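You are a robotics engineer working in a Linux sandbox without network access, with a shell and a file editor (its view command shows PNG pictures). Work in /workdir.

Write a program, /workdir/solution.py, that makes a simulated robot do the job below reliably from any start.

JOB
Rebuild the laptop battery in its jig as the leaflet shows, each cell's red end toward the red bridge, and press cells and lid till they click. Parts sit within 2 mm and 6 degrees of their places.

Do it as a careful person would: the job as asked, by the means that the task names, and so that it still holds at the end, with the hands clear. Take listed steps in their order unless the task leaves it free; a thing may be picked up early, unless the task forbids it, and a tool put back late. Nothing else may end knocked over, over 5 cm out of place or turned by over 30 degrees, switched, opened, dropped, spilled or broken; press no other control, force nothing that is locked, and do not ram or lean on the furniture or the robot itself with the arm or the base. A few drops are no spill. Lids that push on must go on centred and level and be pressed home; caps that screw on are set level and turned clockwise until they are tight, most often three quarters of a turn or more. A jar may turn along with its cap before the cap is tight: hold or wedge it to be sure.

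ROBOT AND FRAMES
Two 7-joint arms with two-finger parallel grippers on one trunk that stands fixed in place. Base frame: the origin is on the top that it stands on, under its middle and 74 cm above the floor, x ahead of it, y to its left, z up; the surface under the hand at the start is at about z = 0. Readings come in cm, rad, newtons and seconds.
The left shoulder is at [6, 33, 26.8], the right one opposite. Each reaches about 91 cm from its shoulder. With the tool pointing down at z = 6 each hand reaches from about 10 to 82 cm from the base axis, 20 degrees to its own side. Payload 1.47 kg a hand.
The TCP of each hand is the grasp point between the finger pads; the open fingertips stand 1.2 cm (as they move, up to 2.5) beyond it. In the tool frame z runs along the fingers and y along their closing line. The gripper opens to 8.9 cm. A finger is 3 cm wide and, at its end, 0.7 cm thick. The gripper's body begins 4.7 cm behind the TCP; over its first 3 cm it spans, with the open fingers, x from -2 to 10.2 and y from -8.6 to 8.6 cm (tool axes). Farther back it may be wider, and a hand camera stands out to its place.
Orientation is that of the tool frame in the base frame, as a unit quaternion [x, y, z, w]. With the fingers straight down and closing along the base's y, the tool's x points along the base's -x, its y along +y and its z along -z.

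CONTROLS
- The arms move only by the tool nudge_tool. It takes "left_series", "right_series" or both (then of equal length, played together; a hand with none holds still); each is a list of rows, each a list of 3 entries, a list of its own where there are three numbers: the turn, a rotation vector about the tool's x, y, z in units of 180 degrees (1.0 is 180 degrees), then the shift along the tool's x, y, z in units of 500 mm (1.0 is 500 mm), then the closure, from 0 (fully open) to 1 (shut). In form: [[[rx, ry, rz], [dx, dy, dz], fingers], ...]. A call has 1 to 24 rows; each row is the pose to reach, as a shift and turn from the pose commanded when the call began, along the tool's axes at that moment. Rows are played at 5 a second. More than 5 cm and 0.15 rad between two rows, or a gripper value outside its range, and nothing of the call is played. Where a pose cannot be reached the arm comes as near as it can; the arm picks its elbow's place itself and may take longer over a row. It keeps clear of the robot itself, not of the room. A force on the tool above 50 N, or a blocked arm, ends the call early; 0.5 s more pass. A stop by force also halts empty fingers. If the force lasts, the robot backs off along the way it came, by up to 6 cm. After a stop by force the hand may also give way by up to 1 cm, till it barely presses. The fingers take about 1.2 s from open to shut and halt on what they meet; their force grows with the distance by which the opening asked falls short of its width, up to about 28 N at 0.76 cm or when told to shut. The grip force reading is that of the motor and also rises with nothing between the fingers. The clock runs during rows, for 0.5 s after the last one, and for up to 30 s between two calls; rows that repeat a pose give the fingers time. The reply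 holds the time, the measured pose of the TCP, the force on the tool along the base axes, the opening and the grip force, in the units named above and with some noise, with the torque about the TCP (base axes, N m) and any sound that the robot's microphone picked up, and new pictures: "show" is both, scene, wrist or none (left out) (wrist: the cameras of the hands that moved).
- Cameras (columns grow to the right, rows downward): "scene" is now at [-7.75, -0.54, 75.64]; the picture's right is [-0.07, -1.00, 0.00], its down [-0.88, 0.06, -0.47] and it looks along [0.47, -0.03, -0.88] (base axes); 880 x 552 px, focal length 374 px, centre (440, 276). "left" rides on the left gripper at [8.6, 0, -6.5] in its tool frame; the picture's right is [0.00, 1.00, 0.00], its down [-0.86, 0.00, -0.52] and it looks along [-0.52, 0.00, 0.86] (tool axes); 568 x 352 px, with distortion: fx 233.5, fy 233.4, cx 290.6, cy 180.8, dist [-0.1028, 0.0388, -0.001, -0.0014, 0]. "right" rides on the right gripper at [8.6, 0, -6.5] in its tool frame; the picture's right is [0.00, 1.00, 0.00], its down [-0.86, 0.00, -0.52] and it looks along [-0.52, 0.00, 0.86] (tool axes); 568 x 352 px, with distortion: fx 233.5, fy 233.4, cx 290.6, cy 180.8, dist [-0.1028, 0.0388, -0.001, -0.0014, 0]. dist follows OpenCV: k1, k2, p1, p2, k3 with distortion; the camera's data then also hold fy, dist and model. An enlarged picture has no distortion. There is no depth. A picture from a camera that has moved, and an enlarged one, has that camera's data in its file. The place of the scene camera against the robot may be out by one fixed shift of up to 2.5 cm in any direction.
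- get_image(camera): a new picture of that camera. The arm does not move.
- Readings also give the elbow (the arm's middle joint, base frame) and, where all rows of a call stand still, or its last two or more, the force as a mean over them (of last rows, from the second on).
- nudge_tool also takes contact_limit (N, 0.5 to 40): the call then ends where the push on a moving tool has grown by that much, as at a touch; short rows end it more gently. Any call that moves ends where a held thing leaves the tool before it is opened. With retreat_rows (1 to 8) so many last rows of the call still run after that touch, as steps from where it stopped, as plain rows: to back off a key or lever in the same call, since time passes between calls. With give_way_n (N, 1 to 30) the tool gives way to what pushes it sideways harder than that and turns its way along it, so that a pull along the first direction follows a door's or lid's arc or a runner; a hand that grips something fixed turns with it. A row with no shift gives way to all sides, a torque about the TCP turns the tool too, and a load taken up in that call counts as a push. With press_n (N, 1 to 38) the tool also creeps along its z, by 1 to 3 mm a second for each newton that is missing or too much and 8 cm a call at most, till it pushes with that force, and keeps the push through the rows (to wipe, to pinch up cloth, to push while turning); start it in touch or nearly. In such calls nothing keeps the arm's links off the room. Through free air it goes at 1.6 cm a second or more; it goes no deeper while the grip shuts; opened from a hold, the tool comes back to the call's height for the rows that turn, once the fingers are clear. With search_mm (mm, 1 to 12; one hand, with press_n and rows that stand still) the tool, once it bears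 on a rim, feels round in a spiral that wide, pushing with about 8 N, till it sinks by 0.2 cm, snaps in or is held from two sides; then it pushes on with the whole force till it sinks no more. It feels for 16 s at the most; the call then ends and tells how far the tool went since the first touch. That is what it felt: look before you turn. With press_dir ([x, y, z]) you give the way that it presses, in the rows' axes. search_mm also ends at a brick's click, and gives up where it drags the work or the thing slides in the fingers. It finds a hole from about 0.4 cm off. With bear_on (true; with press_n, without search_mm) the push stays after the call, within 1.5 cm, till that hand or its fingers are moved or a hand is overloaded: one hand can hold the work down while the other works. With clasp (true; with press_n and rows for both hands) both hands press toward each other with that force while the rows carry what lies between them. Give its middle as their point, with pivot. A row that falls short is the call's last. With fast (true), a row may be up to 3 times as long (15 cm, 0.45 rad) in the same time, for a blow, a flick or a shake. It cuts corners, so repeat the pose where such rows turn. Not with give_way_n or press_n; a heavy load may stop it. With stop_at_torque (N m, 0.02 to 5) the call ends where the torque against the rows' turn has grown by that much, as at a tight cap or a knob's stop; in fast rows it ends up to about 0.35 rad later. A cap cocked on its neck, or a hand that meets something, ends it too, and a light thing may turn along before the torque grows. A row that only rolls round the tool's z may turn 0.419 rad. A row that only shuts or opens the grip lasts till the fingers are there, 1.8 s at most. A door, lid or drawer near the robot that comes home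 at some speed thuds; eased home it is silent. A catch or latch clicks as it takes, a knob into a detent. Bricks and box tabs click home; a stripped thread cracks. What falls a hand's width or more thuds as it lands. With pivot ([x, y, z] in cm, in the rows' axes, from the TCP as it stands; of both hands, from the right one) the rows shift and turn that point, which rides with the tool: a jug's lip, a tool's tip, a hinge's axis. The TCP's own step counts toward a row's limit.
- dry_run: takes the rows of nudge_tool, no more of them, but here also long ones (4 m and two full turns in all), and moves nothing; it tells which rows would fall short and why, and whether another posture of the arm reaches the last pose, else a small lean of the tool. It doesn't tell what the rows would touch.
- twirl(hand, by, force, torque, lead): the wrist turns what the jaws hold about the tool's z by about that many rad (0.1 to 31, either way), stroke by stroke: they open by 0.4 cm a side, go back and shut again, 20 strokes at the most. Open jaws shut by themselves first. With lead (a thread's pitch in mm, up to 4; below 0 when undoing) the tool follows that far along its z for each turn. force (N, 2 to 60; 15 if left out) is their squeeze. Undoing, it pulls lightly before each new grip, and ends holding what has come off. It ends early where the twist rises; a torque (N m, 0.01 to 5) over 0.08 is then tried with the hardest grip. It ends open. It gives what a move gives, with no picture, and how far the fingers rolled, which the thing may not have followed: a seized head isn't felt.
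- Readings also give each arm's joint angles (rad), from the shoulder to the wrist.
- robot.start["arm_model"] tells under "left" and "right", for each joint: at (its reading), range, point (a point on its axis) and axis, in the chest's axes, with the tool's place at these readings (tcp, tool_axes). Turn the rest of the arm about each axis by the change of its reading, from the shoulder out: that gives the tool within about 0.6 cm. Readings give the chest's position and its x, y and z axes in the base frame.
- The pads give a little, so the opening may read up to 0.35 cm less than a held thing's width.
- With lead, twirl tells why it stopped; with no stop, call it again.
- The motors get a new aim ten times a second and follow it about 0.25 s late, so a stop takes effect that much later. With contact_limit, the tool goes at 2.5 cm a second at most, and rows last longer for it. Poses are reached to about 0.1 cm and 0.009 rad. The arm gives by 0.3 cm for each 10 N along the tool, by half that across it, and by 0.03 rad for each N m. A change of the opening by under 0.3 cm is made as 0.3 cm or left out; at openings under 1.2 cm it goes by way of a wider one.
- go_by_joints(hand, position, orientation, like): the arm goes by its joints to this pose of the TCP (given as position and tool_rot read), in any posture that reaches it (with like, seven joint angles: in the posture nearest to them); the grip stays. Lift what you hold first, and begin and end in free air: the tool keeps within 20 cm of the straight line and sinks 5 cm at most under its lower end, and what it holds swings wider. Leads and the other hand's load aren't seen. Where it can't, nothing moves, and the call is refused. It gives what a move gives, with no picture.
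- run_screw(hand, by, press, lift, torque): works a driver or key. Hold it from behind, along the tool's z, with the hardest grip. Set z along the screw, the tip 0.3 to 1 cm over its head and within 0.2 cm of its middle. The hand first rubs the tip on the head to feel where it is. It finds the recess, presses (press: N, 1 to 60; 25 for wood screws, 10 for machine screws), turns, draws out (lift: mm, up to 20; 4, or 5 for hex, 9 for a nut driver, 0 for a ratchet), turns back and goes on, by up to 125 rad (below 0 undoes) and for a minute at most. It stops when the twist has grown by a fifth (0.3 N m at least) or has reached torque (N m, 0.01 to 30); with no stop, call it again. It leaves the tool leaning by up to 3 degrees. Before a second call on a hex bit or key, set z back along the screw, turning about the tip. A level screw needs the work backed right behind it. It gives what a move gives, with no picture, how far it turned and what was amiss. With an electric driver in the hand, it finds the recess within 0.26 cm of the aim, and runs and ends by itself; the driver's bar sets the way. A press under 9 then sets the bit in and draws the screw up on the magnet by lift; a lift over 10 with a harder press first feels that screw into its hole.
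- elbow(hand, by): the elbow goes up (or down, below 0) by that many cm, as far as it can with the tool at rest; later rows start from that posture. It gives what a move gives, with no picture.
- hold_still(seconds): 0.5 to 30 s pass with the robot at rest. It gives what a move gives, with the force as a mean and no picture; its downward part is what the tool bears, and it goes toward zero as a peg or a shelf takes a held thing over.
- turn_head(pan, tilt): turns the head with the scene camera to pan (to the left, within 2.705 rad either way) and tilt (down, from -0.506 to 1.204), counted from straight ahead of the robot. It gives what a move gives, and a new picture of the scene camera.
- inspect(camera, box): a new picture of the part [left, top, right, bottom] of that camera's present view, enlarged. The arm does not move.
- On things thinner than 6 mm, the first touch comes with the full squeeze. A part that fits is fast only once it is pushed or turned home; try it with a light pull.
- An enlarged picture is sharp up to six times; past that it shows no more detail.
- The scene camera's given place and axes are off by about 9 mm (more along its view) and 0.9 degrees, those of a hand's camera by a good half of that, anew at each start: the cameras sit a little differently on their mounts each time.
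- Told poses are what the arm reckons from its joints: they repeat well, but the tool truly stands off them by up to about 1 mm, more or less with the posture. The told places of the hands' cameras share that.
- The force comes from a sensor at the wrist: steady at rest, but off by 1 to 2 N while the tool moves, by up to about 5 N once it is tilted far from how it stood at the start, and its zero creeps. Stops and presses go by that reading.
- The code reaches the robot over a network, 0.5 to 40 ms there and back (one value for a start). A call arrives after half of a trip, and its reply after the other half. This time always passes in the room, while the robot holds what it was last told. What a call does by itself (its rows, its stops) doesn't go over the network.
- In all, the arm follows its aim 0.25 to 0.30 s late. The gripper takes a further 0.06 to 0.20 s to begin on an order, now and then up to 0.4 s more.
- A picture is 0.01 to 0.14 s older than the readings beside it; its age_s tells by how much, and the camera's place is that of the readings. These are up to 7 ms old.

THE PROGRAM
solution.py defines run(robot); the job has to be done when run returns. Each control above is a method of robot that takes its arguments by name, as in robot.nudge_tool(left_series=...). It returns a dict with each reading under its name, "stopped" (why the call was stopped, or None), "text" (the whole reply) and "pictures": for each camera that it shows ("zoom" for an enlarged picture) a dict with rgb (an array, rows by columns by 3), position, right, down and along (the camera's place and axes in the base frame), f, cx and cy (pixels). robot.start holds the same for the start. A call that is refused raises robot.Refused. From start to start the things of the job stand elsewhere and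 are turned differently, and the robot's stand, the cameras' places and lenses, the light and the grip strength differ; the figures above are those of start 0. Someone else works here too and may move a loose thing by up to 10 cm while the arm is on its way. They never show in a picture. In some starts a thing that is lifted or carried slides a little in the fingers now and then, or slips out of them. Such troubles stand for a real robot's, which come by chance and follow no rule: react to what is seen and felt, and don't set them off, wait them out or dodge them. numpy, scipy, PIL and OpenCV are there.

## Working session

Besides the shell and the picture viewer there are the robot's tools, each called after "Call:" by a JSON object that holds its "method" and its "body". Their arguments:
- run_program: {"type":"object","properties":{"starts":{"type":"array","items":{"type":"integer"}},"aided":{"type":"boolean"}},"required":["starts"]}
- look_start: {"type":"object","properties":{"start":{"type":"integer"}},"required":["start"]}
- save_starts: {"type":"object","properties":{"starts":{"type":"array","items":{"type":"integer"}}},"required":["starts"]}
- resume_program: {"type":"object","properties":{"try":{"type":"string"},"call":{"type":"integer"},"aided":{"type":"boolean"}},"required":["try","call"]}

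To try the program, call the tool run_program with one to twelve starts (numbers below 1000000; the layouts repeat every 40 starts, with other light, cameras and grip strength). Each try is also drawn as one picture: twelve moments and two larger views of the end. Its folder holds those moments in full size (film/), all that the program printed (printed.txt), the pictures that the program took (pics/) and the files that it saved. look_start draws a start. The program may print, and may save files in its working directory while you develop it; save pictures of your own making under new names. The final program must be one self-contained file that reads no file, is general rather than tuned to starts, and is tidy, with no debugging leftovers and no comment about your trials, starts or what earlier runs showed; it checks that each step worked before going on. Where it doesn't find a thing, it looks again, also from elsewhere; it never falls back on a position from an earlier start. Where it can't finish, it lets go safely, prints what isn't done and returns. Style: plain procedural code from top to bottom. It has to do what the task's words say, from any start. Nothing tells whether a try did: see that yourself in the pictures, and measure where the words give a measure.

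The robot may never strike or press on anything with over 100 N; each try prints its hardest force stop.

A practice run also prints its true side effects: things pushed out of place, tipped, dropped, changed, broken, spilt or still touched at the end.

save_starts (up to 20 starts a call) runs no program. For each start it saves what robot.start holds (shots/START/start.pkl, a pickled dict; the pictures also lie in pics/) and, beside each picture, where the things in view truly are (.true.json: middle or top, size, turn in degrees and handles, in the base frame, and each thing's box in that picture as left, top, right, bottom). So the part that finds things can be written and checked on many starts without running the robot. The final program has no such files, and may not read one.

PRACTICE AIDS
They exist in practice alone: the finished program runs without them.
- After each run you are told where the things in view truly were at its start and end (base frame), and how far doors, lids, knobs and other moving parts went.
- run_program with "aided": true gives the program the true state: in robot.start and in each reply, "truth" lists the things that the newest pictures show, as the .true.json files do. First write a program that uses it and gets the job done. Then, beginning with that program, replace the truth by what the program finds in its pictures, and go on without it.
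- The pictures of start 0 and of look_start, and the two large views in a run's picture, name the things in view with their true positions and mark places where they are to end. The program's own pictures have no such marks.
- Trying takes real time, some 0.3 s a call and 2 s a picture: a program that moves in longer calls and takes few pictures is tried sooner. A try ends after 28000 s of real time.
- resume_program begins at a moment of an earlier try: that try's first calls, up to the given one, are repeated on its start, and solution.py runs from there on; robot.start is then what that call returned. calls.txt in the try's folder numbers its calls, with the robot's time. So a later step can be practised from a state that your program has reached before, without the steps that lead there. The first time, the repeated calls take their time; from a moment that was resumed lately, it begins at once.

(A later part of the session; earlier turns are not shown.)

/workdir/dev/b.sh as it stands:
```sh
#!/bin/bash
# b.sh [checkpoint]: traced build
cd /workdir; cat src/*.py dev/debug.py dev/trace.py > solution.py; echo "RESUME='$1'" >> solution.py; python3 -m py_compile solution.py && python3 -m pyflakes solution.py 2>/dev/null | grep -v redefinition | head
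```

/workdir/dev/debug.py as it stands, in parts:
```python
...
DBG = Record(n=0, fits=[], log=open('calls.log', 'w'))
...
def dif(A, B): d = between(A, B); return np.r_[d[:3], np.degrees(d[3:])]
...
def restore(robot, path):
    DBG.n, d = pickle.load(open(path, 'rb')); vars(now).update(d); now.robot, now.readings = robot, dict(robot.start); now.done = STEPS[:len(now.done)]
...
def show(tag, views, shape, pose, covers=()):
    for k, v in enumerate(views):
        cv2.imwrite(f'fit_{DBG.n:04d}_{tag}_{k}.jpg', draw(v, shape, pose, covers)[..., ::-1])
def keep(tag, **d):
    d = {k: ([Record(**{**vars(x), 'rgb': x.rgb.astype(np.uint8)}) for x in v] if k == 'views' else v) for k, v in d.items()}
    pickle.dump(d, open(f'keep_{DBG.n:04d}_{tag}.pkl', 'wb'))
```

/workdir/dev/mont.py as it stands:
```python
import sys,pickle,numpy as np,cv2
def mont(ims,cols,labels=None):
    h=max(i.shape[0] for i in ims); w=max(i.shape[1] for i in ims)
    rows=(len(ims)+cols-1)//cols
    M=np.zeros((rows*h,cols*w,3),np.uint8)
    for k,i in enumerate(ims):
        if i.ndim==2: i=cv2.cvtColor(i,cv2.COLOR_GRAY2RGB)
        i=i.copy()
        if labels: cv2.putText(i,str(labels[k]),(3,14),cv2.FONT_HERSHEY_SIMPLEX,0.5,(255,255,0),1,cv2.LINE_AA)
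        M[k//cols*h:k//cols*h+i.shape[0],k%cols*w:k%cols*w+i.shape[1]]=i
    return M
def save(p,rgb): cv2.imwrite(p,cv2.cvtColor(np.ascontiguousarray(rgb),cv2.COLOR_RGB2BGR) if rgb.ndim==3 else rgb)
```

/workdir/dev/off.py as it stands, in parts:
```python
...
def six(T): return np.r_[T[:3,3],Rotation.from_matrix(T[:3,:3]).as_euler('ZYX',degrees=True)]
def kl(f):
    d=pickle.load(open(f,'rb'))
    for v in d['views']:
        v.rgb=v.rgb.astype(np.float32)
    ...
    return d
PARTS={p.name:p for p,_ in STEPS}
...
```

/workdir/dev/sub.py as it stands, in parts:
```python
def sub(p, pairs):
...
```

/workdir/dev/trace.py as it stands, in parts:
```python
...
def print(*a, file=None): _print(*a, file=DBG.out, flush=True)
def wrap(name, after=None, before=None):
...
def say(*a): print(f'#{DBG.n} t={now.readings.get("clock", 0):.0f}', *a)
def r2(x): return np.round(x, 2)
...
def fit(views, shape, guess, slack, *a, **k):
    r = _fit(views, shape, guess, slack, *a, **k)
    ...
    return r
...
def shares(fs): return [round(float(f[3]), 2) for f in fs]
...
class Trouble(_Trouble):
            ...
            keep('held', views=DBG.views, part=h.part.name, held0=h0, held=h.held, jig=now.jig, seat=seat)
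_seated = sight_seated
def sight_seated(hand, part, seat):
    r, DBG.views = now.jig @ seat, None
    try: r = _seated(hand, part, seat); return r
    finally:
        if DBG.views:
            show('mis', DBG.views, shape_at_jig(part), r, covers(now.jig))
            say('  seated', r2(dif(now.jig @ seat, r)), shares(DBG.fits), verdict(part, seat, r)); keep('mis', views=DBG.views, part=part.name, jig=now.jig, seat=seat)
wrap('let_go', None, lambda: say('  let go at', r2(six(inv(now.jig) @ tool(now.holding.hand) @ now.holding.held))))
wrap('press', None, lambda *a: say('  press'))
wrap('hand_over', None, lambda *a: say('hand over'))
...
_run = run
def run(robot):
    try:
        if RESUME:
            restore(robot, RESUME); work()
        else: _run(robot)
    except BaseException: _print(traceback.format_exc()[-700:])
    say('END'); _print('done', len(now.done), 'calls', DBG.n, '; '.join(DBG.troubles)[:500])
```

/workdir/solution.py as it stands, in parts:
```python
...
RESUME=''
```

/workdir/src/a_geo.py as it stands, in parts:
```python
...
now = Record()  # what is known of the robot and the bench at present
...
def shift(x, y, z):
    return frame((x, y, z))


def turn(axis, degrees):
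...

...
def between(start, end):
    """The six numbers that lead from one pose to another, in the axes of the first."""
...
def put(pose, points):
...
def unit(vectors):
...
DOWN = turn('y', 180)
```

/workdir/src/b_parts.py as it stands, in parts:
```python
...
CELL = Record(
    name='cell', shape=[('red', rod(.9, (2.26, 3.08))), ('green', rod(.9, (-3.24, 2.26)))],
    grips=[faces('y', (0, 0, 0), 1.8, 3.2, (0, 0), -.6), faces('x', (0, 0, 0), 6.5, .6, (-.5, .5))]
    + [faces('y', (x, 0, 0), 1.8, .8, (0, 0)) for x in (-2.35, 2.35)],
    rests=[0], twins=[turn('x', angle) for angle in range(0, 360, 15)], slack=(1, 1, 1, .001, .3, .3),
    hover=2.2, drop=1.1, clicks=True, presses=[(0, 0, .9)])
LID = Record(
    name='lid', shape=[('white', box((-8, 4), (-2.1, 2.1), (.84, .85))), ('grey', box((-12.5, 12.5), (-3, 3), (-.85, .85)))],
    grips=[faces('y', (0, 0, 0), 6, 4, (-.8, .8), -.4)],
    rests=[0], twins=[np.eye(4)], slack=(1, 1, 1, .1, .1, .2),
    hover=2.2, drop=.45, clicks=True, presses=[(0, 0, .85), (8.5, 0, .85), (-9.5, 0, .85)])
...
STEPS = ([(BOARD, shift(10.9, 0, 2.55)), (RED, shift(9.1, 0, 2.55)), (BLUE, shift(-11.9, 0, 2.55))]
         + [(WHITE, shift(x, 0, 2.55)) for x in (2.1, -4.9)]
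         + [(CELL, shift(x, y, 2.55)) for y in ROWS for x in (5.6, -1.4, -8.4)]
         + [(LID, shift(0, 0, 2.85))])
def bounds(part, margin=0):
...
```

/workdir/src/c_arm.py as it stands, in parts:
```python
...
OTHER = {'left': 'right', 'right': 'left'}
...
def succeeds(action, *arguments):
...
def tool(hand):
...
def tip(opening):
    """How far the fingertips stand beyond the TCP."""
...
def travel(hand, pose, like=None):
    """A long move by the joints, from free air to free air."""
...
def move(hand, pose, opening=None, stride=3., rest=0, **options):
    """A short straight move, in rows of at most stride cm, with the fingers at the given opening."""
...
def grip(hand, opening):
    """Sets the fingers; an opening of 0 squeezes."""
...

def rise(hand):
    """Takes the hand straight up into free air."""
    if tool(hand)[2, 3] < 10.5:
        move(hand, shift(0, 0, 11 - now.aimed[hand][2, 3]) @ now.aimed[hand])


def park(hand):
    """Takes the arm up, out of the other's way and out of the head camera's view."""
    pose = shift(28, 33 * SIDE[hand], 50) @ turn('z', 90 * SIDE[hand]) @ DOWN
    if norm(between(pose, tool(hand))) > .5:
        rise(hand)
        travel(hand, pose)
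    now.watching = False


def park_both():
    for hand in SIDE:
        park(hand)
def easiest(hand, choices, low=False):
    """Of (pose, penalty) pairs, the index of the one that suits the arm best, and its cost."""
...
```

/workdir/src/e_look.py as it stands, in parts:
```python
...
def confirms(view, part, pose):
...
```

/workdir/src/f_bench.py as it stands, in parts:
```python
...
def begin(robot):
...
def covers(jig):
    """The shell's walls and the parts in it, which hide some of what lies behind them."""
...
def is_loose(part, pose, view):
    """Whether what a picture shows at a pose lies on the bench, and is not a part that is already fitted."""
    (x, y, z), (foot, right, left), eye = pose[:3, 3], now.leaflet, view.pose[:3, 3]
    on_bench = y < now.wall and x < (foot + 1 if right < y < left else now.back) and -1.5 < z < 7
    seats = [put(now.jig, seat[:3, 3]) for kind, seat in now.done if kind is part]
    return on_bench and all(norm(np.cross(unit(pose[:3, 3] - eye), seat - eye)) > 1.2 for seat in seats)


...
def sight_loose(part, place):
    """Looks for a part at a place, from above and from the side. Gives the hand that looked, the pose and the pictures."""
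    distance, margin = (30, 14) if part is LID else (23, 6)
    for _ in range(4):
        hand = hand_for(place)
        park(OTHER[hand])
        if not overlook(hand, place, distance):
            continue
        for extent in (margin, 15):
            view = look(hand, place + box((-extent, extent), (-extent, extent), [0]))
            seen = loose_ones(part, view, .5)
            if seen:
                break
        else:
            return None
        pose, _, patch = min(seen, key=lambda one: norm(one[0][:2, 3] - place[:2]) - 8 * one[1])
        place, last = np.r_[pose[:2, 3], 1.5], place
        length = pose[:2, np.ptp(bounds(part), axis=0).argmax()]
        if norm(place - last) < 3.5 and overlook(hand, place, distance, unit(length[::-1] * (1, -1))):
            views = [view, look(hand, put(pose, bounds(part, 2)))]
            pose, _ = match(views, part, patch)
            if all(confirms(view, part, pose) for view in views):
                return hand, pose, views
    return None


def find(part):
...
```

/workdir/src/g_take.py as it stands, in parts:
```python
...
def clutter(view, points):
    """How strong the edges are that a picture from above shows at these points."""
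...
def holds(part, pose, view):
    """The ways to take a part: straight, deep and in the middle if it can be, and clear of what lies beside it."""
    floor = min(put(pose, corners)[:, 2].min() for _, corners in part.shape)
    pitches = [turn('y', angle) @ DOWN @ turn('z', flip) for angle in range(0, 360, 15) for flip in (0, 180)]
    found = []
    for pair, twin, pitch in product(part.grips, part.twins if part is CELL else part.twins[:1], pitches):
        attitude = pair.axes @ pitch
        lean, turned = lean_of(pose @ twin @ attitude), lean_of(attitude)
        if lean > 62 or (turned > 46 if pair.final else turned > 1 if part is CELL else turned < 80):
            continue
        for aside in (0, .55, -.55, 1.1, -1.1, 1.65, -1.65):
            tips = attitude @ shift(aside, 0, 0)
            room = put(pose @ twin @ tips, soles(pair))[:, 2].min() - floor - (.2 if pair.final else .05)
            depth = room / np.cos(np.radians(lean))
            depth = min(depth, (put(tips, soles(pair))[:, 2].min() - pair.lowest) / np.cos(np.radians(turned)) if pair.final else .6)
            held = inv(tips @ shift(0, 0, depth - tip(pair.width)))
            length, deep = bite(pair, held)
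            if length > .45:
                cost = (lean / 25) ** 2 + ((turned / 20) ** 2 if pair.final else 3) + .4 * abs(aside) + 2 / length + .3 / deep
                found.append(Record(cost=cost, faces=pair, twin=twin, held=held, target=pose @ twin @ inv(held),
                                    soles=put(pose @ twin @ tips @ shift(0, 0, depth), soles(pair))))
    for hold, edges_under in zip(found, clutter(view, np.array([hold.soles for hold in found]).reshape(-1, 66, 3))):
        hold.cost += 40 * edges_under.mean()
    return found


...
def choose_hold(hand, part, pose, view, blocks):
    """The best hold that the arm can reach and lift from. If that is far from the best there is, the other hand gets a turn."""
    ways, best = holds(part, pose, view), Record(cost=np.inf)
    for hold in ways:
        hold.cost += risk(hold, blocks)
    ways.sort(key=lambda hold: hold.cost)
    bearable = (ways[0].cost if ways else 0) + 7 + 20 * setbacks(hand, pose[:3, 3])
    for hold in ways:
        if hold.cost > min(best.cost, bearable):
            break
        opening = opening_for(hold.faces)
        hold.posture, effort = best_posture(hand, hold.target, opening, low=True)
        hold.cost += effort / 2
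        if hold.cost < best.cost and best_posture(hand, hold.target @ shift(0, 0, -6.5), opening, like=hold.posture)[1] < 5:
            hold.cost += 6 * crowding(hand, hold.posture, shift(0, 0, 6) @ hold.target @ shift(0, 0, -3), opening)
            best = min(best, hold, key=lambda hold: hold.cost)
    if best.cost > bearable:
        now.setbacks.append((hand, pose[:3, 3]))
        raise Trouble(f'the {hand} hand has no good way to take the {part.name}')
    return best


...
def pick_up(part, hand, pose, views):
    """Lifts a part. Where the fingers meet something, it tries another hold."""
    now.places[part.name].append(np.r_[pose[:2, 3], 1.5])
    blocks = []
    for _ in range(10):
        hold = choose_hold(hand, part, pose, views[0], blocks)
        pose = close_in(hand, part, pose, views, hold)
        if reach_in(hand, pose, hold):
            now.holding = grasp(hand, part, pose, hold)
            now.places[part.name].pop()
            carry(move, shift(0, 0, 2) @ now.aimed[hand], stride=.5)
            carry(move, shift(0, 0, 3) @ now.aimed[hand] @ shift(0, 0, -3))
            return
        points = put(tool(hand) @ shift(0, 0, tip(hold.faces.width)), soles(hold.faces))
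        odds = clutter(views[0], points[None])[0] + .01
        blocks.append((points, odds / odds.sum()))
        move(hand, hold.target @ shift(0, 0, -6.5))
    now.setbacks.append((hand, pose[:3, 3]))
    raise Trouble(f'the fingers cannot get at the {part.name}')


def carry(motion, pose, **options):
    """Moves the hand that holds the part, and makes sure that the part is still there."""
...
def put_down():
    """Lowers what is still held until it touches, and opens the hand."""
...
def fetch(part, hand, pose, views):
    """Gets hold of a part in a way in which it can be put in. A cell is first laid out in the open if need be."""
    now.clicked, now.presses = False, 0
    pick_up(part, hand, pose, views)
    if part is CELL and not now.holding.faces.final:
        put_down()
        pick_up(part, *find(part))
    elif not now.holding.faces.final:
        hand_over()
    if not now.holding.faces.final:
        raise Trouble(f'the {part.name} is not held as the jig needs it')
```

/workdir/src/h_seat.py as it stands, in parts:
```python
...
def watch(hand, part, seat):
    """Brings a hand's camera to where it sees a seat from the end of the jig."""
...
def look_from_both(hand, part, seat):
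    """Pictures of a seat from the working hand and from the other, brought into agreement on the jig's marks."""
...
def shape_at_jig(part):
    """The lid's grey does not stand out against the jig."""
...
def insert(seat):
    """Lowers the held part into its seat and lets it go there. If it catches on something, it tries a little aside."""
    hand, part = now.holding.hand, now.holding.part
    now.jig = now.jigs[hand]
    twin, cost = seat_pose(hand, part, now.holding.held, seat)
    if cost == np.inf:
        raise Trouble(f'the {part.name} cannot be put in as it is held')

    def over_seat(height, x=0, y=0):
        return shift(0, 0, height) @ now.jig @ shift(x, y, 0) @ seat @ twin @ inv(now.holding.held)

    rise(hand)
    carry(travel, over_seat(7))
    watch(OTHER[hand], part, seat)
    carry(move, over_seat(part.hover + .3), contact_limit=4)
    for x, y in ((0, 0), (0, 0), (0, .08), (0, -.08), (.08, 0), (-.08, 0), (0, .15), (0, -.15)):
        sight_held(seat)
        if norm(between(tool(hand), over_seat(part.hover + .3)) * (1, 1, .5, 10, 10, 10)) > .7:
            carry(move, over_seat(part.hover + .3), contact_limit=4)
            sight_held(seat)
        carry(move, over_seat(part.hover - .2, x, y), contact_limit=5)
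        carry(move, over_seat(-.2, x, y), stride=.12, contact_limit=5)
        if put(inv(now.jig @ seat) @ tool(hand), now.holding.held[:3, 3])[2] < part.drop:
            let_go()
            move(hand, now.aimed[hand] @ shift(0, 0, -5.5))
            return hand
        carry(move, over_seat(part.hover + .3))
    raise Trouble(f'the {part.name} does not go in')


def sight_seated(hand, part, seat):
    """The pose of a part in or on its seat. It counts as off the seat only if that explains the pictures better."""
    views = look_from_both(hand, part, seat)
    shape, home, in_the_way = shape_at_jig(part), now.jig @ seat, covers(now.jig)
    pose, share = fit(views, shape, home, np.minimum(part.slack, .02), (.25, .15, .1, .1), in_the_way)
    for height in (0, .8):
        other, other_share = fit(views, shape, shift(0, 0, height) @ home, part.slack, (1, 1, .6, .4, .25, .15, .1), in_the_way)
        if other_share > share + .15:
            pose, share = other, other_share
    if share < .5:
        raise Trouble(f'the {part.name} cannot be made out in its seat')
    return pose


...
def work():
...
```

View /workdir/view/a.png

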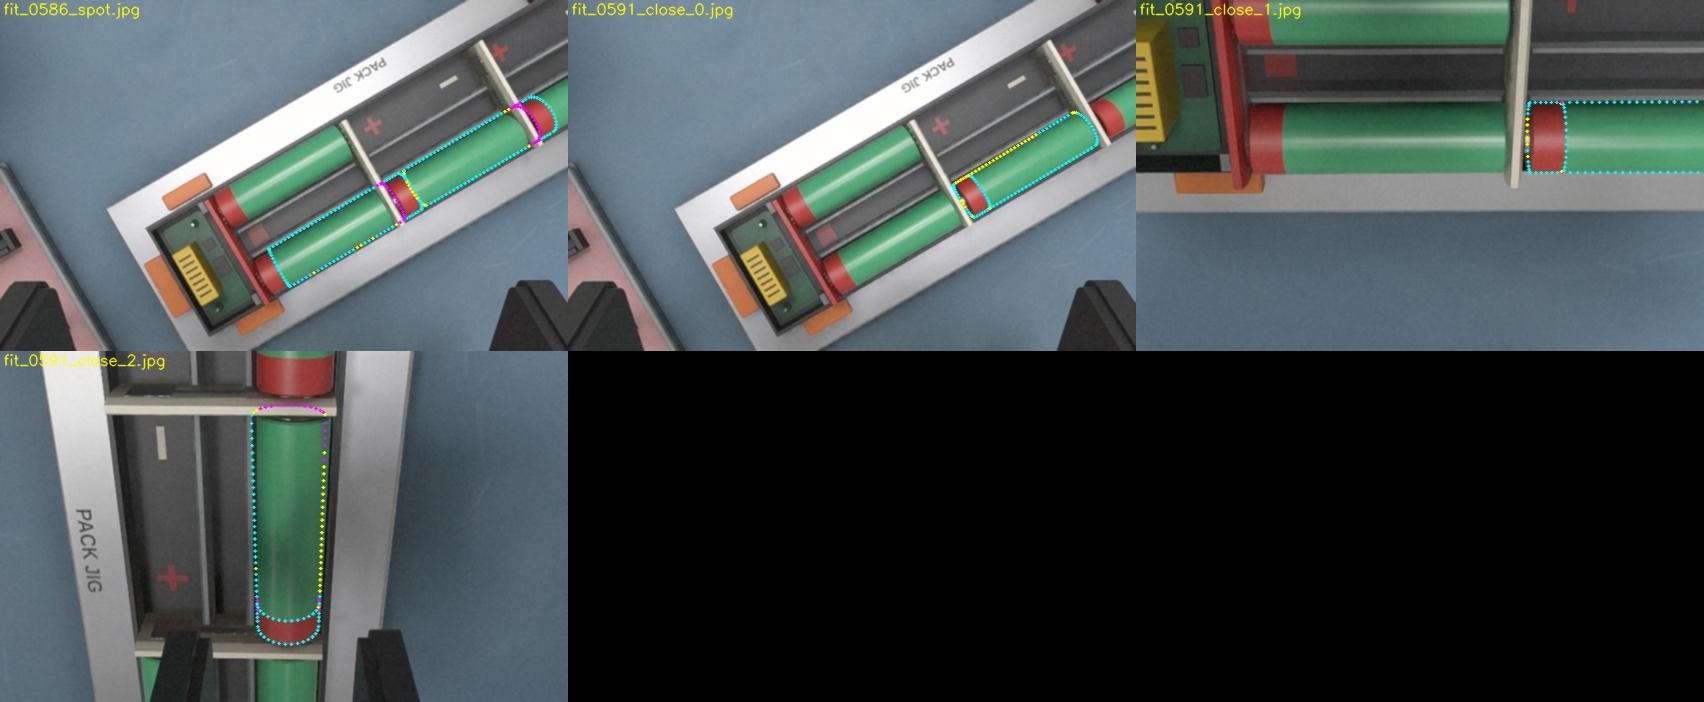

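```bash
cd /workdir; cat > dev/t24.py <<'E'
exec(open('/workdir/dev/off.py').read())
R={}
def seated(V,part,seat):
    shape,home,C=shape_at_jig(part),now.jig@seat,covers(now.jig)
    return [fit(V,shape,home,np.minimum(part.slack,.02),(.25,.15,.1,.1),C)]+[fit(V,shape,shift(0,0,h)@home,part.slack,(1,1,.6,.4,.25,.15,.1),C) for h in (0,.8)]
for f in sorted(glob.glob('runs/017_*/keep_*_mis.pkl')):
    d=kl(f); part=PARTS[d['part']]; seat=d['seat']; now.jig=d['jig']; V=d['views']
    k=[i for i,(p,s) in enumerate(STEPS) if np.allclose(s,seat)][0]; now.done=STEPS[:k]
    r=seated(V,part,seat); R.setdefault((k,'full'),[]).append([s for _,s in r])
    if k<11:
        now.done=STEPS[:k+1]; p2,s2=STEPS[k+1]; r=seated(V,p2,s2); R.setdefault((k+1,'empty'),[]).append([s for _,s in r])
        for p,s in r:
            if s>.35: print(f,k+1,round(s,2),six(inv(now.jig@s2)@p).round(1))
for k in sorted(R): v=np.array(R[k]); print(k,len(v),'min',v.min(0).round(2),'med',np.median(v,0).round(2),'max',v.max(0).round(2))
E
time python3 dev/t24.py
```

```text
runs/017_start0/keep_0421_mis.pkl 11 0.38 [-1.6 -0.8 -0.  -4.2  5.3  0.7]
runs/017_start0/keep_0421_mis.pkl 11 0.43 [ 1.   1.1  2.3  2.  -2.3 -0.9]
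runs/017_start0/keep_0429_mis.pkl 11 0.36 [-0.6 -0.2  0.6 -0.9  1.2  2.5]
runs/017_start0/keep_0429_mis.pkl 11 0.42 [-1.4 -0.6  0.1 -4.   5.1  0.6]
runs/017_start2/keep_0411_mis.pkl 11 0.37 [-0.9 -0.5  0.3 -0.   0.1  0.4]
runs/017_start2/keep_0411_mis.pkl 11 0.38 [-1.3 -0.5  0.3 -3.6  4.6  0.3]
runs/017_start2/keep_0419_mis.pkl 11 0.37 [-0.9 -0.5  0.3  0.   0.1 -0. ]
runs/017_start2/keep_0419_mis.pkl 11 0.39 [-1.3 -0.5  0.3 -3.5  4.6 -0. ]
runs/017_start39/keep_0396_mis.pkl 11 0.43 [-1.8 -0.8 -0.1 -3.   4.  -6.2]
runs/017_start39/keep_0396_mis.pkl 11 0.43 [-1.8 -0.8 -0.1 -3.   4.  -6.3]
runs/017_start39/keep_0404_mis.pkl 11 0.44 [-1.8 -0.7  0.1 -2.8  3.8 -1. ]
runs/017_start39/keep_0404_mis.pkl 11 0.42 [-1.7 -0.6  0.1 -2.7  3.7 -0.9]
(0, 'full') 6 min [0.82 0.81 0.81] med [0.87 0.86 0.86] max [0.91 0.91 0.91]
(1, 'empty') 6 min [0.12 0.19 0.  ] med [0.13 0.25 0.15] max [0.18 0.29 0.26]
(1, 'full') 6 min [0.83 0.83 0.56] med [0.88 0.88 0.62] max [0.94 0.93 0.9 ]
(2, 'empty') 6 min [0 0 0] med [0. 0. 0.] max [0 0 0]
(2, 'full') 6 min [0.86 0.86 0.47] med [0.87 0.88 0.88] max [0.92 0.92 0.92]
(3, 'empty') 6 min [0 0 0] med [0. 0. 0.] max [0 0 0]
(3, 'full') 6 min [0.65 0.53 0.46] med [0.68 0.68 0.51] max [0.71 0.7  0.69]
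(4, 'empty') 6 min [0.09 0.09 0.11] med [0.13 0.16 0.17] max [0.18 0.21 0.29]
(4, 'full') 6 min [0.66 0.55 0.36] med [0.68 0.69 0.5 ] max [0.72 0.71 0.56]
(5, 'empty') 6 min [0 0 0] med [0. 0. 0.] max [0 0 0]
(5, 'full') 12 min [0.58 0.56 0.55] med [0.71 0.7  0.7 ] max [0.84 0.83 0.83]
(6, 'empty') 12 min [0 0 0] med [0. 0. 0.] max [0 0 0]
(6, 'full') 12 min [0.69 0.69 0.74] med [0.78 0.82 0.81] max [0.83 0.84 0.84]
(7, 'empty') 12 min [0 0 0] med [0. 0. 0.] max [0 0 0]
(7, 'full') 12 min [0.64 0.81 0.81] med [0.81 0.84 0.84] max [0.87 0.88 0.88]
(8, 'empty') 12 min [0. 0. 0.] med [0. 0. 0.] max [0.08 0.34 0.23]
(8, 'full') 11 min [0.48 0.6  0.59] med [0.71 0.78 0.78] max [0.87 0.86 0.88]
(9, 'empty') 11 min [0 0 0] med [0. 0. 0.] max [0 0 0]
(9, 'full') 10 min [0.64 0.76 0.77] med [0.81 0.81 0.81] max [0.87 0.85 0.87]
(10, 'empty') 10 min [0. 0. 0.] med [0. 0. 0.] max [0.   0.06 0.  ]
(10, 'full') 10 min [0.59 0.81 0.81] med [0.85 0.9  0.91] max [0.92 0.93 0.93]
(11, 'empty') 10 min [0.01 0.15 0.22] med [0.02 0.37 0.39] max [0.04 0.44 0.43]
(11, 'full') 10 min [0.72 0.9  0.9 ] med [0.87 1.   1.  ] max [1. 1. 1.]
real	0m12.160s
user	0m11.651s
sys	0m0.313s
```

```bash
cd /workdir; cat dev/sub.py; cat > /tmp/e1.py <<'E'
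import sys; sys.path.insert(0,'/workdir/dev')
from sub import sub
sub('src/c_arm.py',[('''def rise(hand):
    """Takes the hand straight up into free air."""
    if tool(hand)[2, 3] < 10.5:
        move(hand, shift(0, 0, 11 - now.aimed[hand][2, 3]) @ now.aimed[hand])
''','''def lifted(pose):
    """The pose straight above, in free air."""
    return shift(0, 0, max(11 - pose[2, 3], 0)) @ pose


def rise(hand):
    if tool(hand)[2, 3] < 10.5:
        move(hand, lifted(now.aimed[hand]))
''')])
sub('src/f_bench.py',[('''    (x, y, z), (foot, right, left), eye = pose[:3, 3], now.leaflet, view.pose[:3, 3]
    on_bench = y < now.wall and x < (foot + 1 if right < y < left else now.back) and -1.5 < z < 7
    seats = [put(now.jig, seat[:3, 3]) for kind, seat in now.done if kind is part]
    return on_bench and all(norm(np.cross(unit(pose[:3, 3] - eye), seat - eye)) > 1.2 for seat in seats)
''','''    (x, y, z), (foot, right, left) = pose[:3, 3], now.leaflet
    on_bench = y < now.wall and x < (foot + 1 if right < y < left else now.back) and -1.5 < z < 7
    marks = [(0, 0, 0), part.shape[0][1].mean(0)]
    sights = unit(put(inv(view.pose) @ pose, marks))
    fitted = [put(inv(view.pose) @ now.jig @ seat, marks) for kind, seat in now.done if kind is part]
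    return on_bench and all(norm(np.cross(sights, other), axis=1).min() > 1.2 for other in fitted)
'''),
('''            if all(confirms(view, part, pose) for view in views):
''','''            if is_loose(part, pose, views[0]) and all(confirms(view, part, pose) for view in views):
''')])
sub('src/g_take.py',[('shift(0, 0, 6) @ hold.target @ shift(0, 0, -3), opening)','lifted(hold.target), opening)'),
('carry(move, shift(0, 0, 3) @ now.aimed[hand] @ shift(0, 0, -3))','carry(move, lifted(now.aimed[hand]))'),
('''    for hold, edges_under in zip(found, clutter(view, np.array([hold.soles for hold in found]).reshape(-1, 66, 3))):
''','''    if not found:
        raise Trouble(f'the {part.name} offers no hold as it lies')
    for hold, edges_under in zip(found, clutter(view, np.array([hold.soles for hold in found]))):
'''),
('bearable = (ways[0].cost if ways else 0) + 7','bearable = ways[0].cost + 7'),
('''    now.clicked, now.presses = False, 0
    pick_up(part, hand, pose, views)
''','''    park(OTHER[hand])
    pick_up(part, hand, pose, views)
''')])
s=open('src/h_seat.py').read()
s=s.replace('''    rise(hand)
    carry(travel, over_seat(7))
''','''    now.fitter, now.clicked, now.presses = hand, False, 0
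    carry(travel, over_seat(7))
''').replace('''            move(hand, now.aimed[hand] @ shift(0, 0, -5.5))
            return hand
''','''            move(hand, now.aimed[hand] @ shift(0, 0, -5.5))
            return
''')
s=s[:s.index('def sight_seated')]+'''def stand_over(part, seat):
    """Has the hand that fits a part stand over its seat and the other one watch. Gives the hand's attitude in the jig."""
    hand = now.fitter
    attitudes = [turn('z', yaw) @ DOWN @ shift(0, 0, -tip(0)) for yaw in ((0, 180) if part in (CELL, LID) else (90, 270))]
    overs = [now.jig @ seat @ shift(0, 0, 8) @ attitude for attitude in attitudes]
    if now.watching:
        return attitudes[np.argmin([norm(between(tool(hand), over)[3:]) for over in overs])]
    index, _ = easiest(hand, [(over, 0) for over in overs])
    travel(hand, overs[index])
    watch(OTHER[hand], part, seat)
    return attitudes[index]


def sight_seated(part, seat):
    """Looks for a part in or on its seat, as sight_loose does on the bench.

    It counts as off the seat only if that explains the pictures clearly better.
    """
    stand_over(part, seat)
    views = look_from_both(now.fitter, part, seat)
    shape, home, in_the_way = shape_at_jig(part), now.jig @ seat, covers(now.jig)
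    pose, share = fit(views, shape, home, np.minimum(part.slack, .02), (.25, .15, .1, .1), in_the_way)
    fits = [(pose, share + .15)] + [
        fit(views, shape, shift(0, 0, height) @ home, part.slack, (1, 1, .6, .4, .25, .15, .1), in_the_way) for height in (0, .8)]
    pose, share = max(fits, key=lambda pair: pair[1])
    return (now.fitter, pose, views) if share > .5 and is_loose(part, pose, views[0]) else None


def verdict(part, seat, sighting):
    """Whether a part is 'home', in its seat but still to be 'pressed', or 'out'."""
    if not sighting:
        return 'out'
    moved = min((put(inv(now.jig @ seat) @ sighting[1] @ twin, bounds(part)) - bounds(part) for twin in part.twins), key=norm)
    aside, above = norm(moved[:, :2], axis=1).max(), moved[:, 2].max()
    if aside < .4 and above < .17 + .08 * now.presses and (now.clicked or now.presses == 2 or not part.clicks):
        return 'home'
    return 'pressed' if aside < .6 and above < 1.3 and now.presses < 2 else 'out'


def press(part, seat):
    """Pushes the part home with the shut fingertips, no harder than its click needs."""
    hand, attitude = now.fitter, stand_over(part, seat)
    grip(hand, .05)
    for place in part.presses:
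        pose = now.jig @ seat @ shift(*place) @ attitude
        move(hand, shift(0, 0, 2.5) @ pose)
        move(hand, shift(0, 0, -.5) @ pose, stride=.25, contact_limit=3)
        for force in (8, 15, 22, 29, 37) if part.clicks else (8,):
            move(hand, now.aimed[hand], rest=4, press_n=force)
            if now.clicked:
                break
        move(hand, shift(0, 0, 2.5) @ pose)
    move(hand, shift(0, 0, 5) @ pose)
    now.presses += 1


def fit_part(part, seat):
    """One try at a step of the leaflet. If an earlier try has got to the jig, the part may already lie in its seat."""
    sighting = now.fitter and sight_seated(part, seat)
    if verdict(part, seat, sighting) == 'out':
        fetch(part, *(sighting or find(part)))
        insert(seat)
        sighting = sight_seated(part, seat)
    while verdict(part, seat, sighting) == 'pressed':
        press(part, seat)
        sighting = sight_seated(part, seat)
    if verdict(part, seat, sighting) == 'out':
        now.places[part.name].insert(0, np.r_[put(now.jig, seat[:3, 3])[:2], 1.5])
        raise Trouble(f'the {part.name} is not home')


# ---------------------------------------------------------------- the job

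def do_step(part, seat):
    """Tries a step until it has worked. Between tries the hands are emptied and the jig is found anew."""
    now.fitter = None
    for _ in range(10):
        if succeeds(fit_part, part, seat):
            return True
        if now.holding:
            put_down()
        succeeds(check_jig)
    return False


def run(robot):
    begin(robot)
    if any(succeeds(get_bearings) for _ in range(3)):
        for part, seat in STEPS[len(now.done):]:
            if not do_step(part, seat):
                break
            now.done.append((part, seat))
    succeeds(park_both)
    if len(now.done) < len(STEPS):
        print('Not fitted:', ', '.join(part.name for part, _ in STEPS[len(now.done):]))
'''
open('src/h_seat.py','w').write(s)
sub('dev/trace.py',[(('_seated = sight_seated',"wrap('let_go'"),'''_seated = sight_seated
def sight_seated(part, seat):
    r, DBG.views = None, None
    try: r = _seated(part, seat); return r
    finally:
        if DBG.views:
            p = r[1] if r else now.jig @ seat
            show('mis', DBG.views, shape_at_jig(part), p, covers(now.jig))
            say('  seated', r2(dif(now.jig @ seat, p)), shares(DBG.fits), verdict(part, seat, r)); keep('mis', views=DBG.views, part=part.name, jig=now.jig, seat=seat)
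'''),
('''            restore(robot, RESUME); work()
        else: _run(robot)
''','''            globals().update(begin=lambda robot: restore(robot, RESUME), get_bearings=lambda: None)
        _run(robot)
''')])
E
python3 /tmp/e1.py; grep -n -A3 "keep('mis'" dev/trace.py | cut -c1-120; dev/b.sh; time python3 dev/ksim.py "range(0,40,3)" 250
```

```text
def sub(p, pairs):
    s=open(p).read()
    for a,b in pairs:
        if isinstance(a,tuple):
            i=s.index(a[0]); j=s.index(a[1],i) if a[1] else len(s); s=s[:i]+b+s[j:]
        else:
            assert a in s,(p,a); s=s.replace(a,b)
    open(p,'w').write(s)
90:            say('  seated', r2(dif(now.jig @ seat, p)), shares(DBG.fits), verdict(part, seat, r)); keep('mis', views=
91-wrap('let_go', None, lambda: say('  let go at', r2(six(inv(now.jig) @ tool(now.holding.hand) @ now.holding.held))))
92-wrap('press', None, lambda *a: say('  press'))
93-wrap('hand_over', None, lambda *a: say('hand over'))
0 done 12 calls 333 path 83 8s r1 r1 l2 r3 r1 l2 r2 l1 l1 l2 l1 r1 | 
3 done 12 calls 325 path 80 7s r1 r1 l1 r2 r1 r2 r1 l2 l1 l1 l1 r1 | 
6 done 12 calls 323 path 78 6s r1 r1 l1 r3 r1 r2 l2 l2 l1 l1 l2 r1 | 
9 done 12 calls 338 path 83 9s r1 r1 l1 l1 r2 l1 l3 r2 l2 l1 l3 r2 | 6 the right arm has no clear way in travel ; 6 the right arm has no clear way in travel
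12 done 12 calls 319 path 80 7s r1 r1 l1 r3 r1 r2 l2 l1 l3 l1 l1 r1 | 
15 done 12 calls 325 path 83 7s r1 r1 l1 r3 r1 r2 r2 l2 l3 l1 l1 r1 | 
18 done 12 calls 324 path 80 7s r1 r1 l1 r3 r1 l1 l2 r3 l3 l2 l4 r1 | 
21 done 12 calls 333 path 85 7s r3 r1 l2 l1 r3 l1 l4 r3 l3 l1 l1 r2 | 
24 done 12 calls 336 path 87 7s r2 r2 l3 l2 r3 l2 r3 l2 l2 l2 l1 r2 | 11 r robot -0.3 z9 ; 11 r robot -0.6 z6 ; 11 r robot -0.3 z9 ; 11 r robot -0.4 z11
27 done 12 calls 329 path 80 8s r1 r1 l2 r3 r1 r7 l1 l2 l1 l1 l1 r1 | 5 r robot -0.4 z11
30 done 12 calls 322 path 78 7s r1 r1 r2 r1 r1 l4 l1 l2 l1 l4 l1 r1 | 
33 done 12 calls 324 path 81 7s r1 r1 l1 r3 r1 r2 l2 l2 l1 l1 l2 r1 | 
36 done 12 calls 326 path 81 7s r2 r2 l1 r2 r1 l2 r2 l2 l2 l2 l1 r1 | 
39 done 12 calls 326 path 84 7s r1 r1 l1 r3 r1 l1 r5 l2 l1 l3 l3 r1 | 
real	1m41.314s
user	1m41.047s
sys	0m0.283s
```

```bash
cd /workdir; python3 - <<'E'
import sys; sys.path.insert(0,'/workdir/dev')
from sub import sub
sub('src/c_arm.py',[('''    if norm(between(pose, tool(hand))) > .5:
        rise(hand)
        travel(hand, pose)
    now.watching = False
''','''    now.watching = False
    if norm(between(pose, tool(hand))) > .5:
        rise(hand)
        travel(hand, pose)
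''')])
E
dev/b.sh; du -sh runs; df -h /workdir | tail -1
```

```text
2.2G	runs
/dev/vda        252G  3.8G   78G   5% /
```

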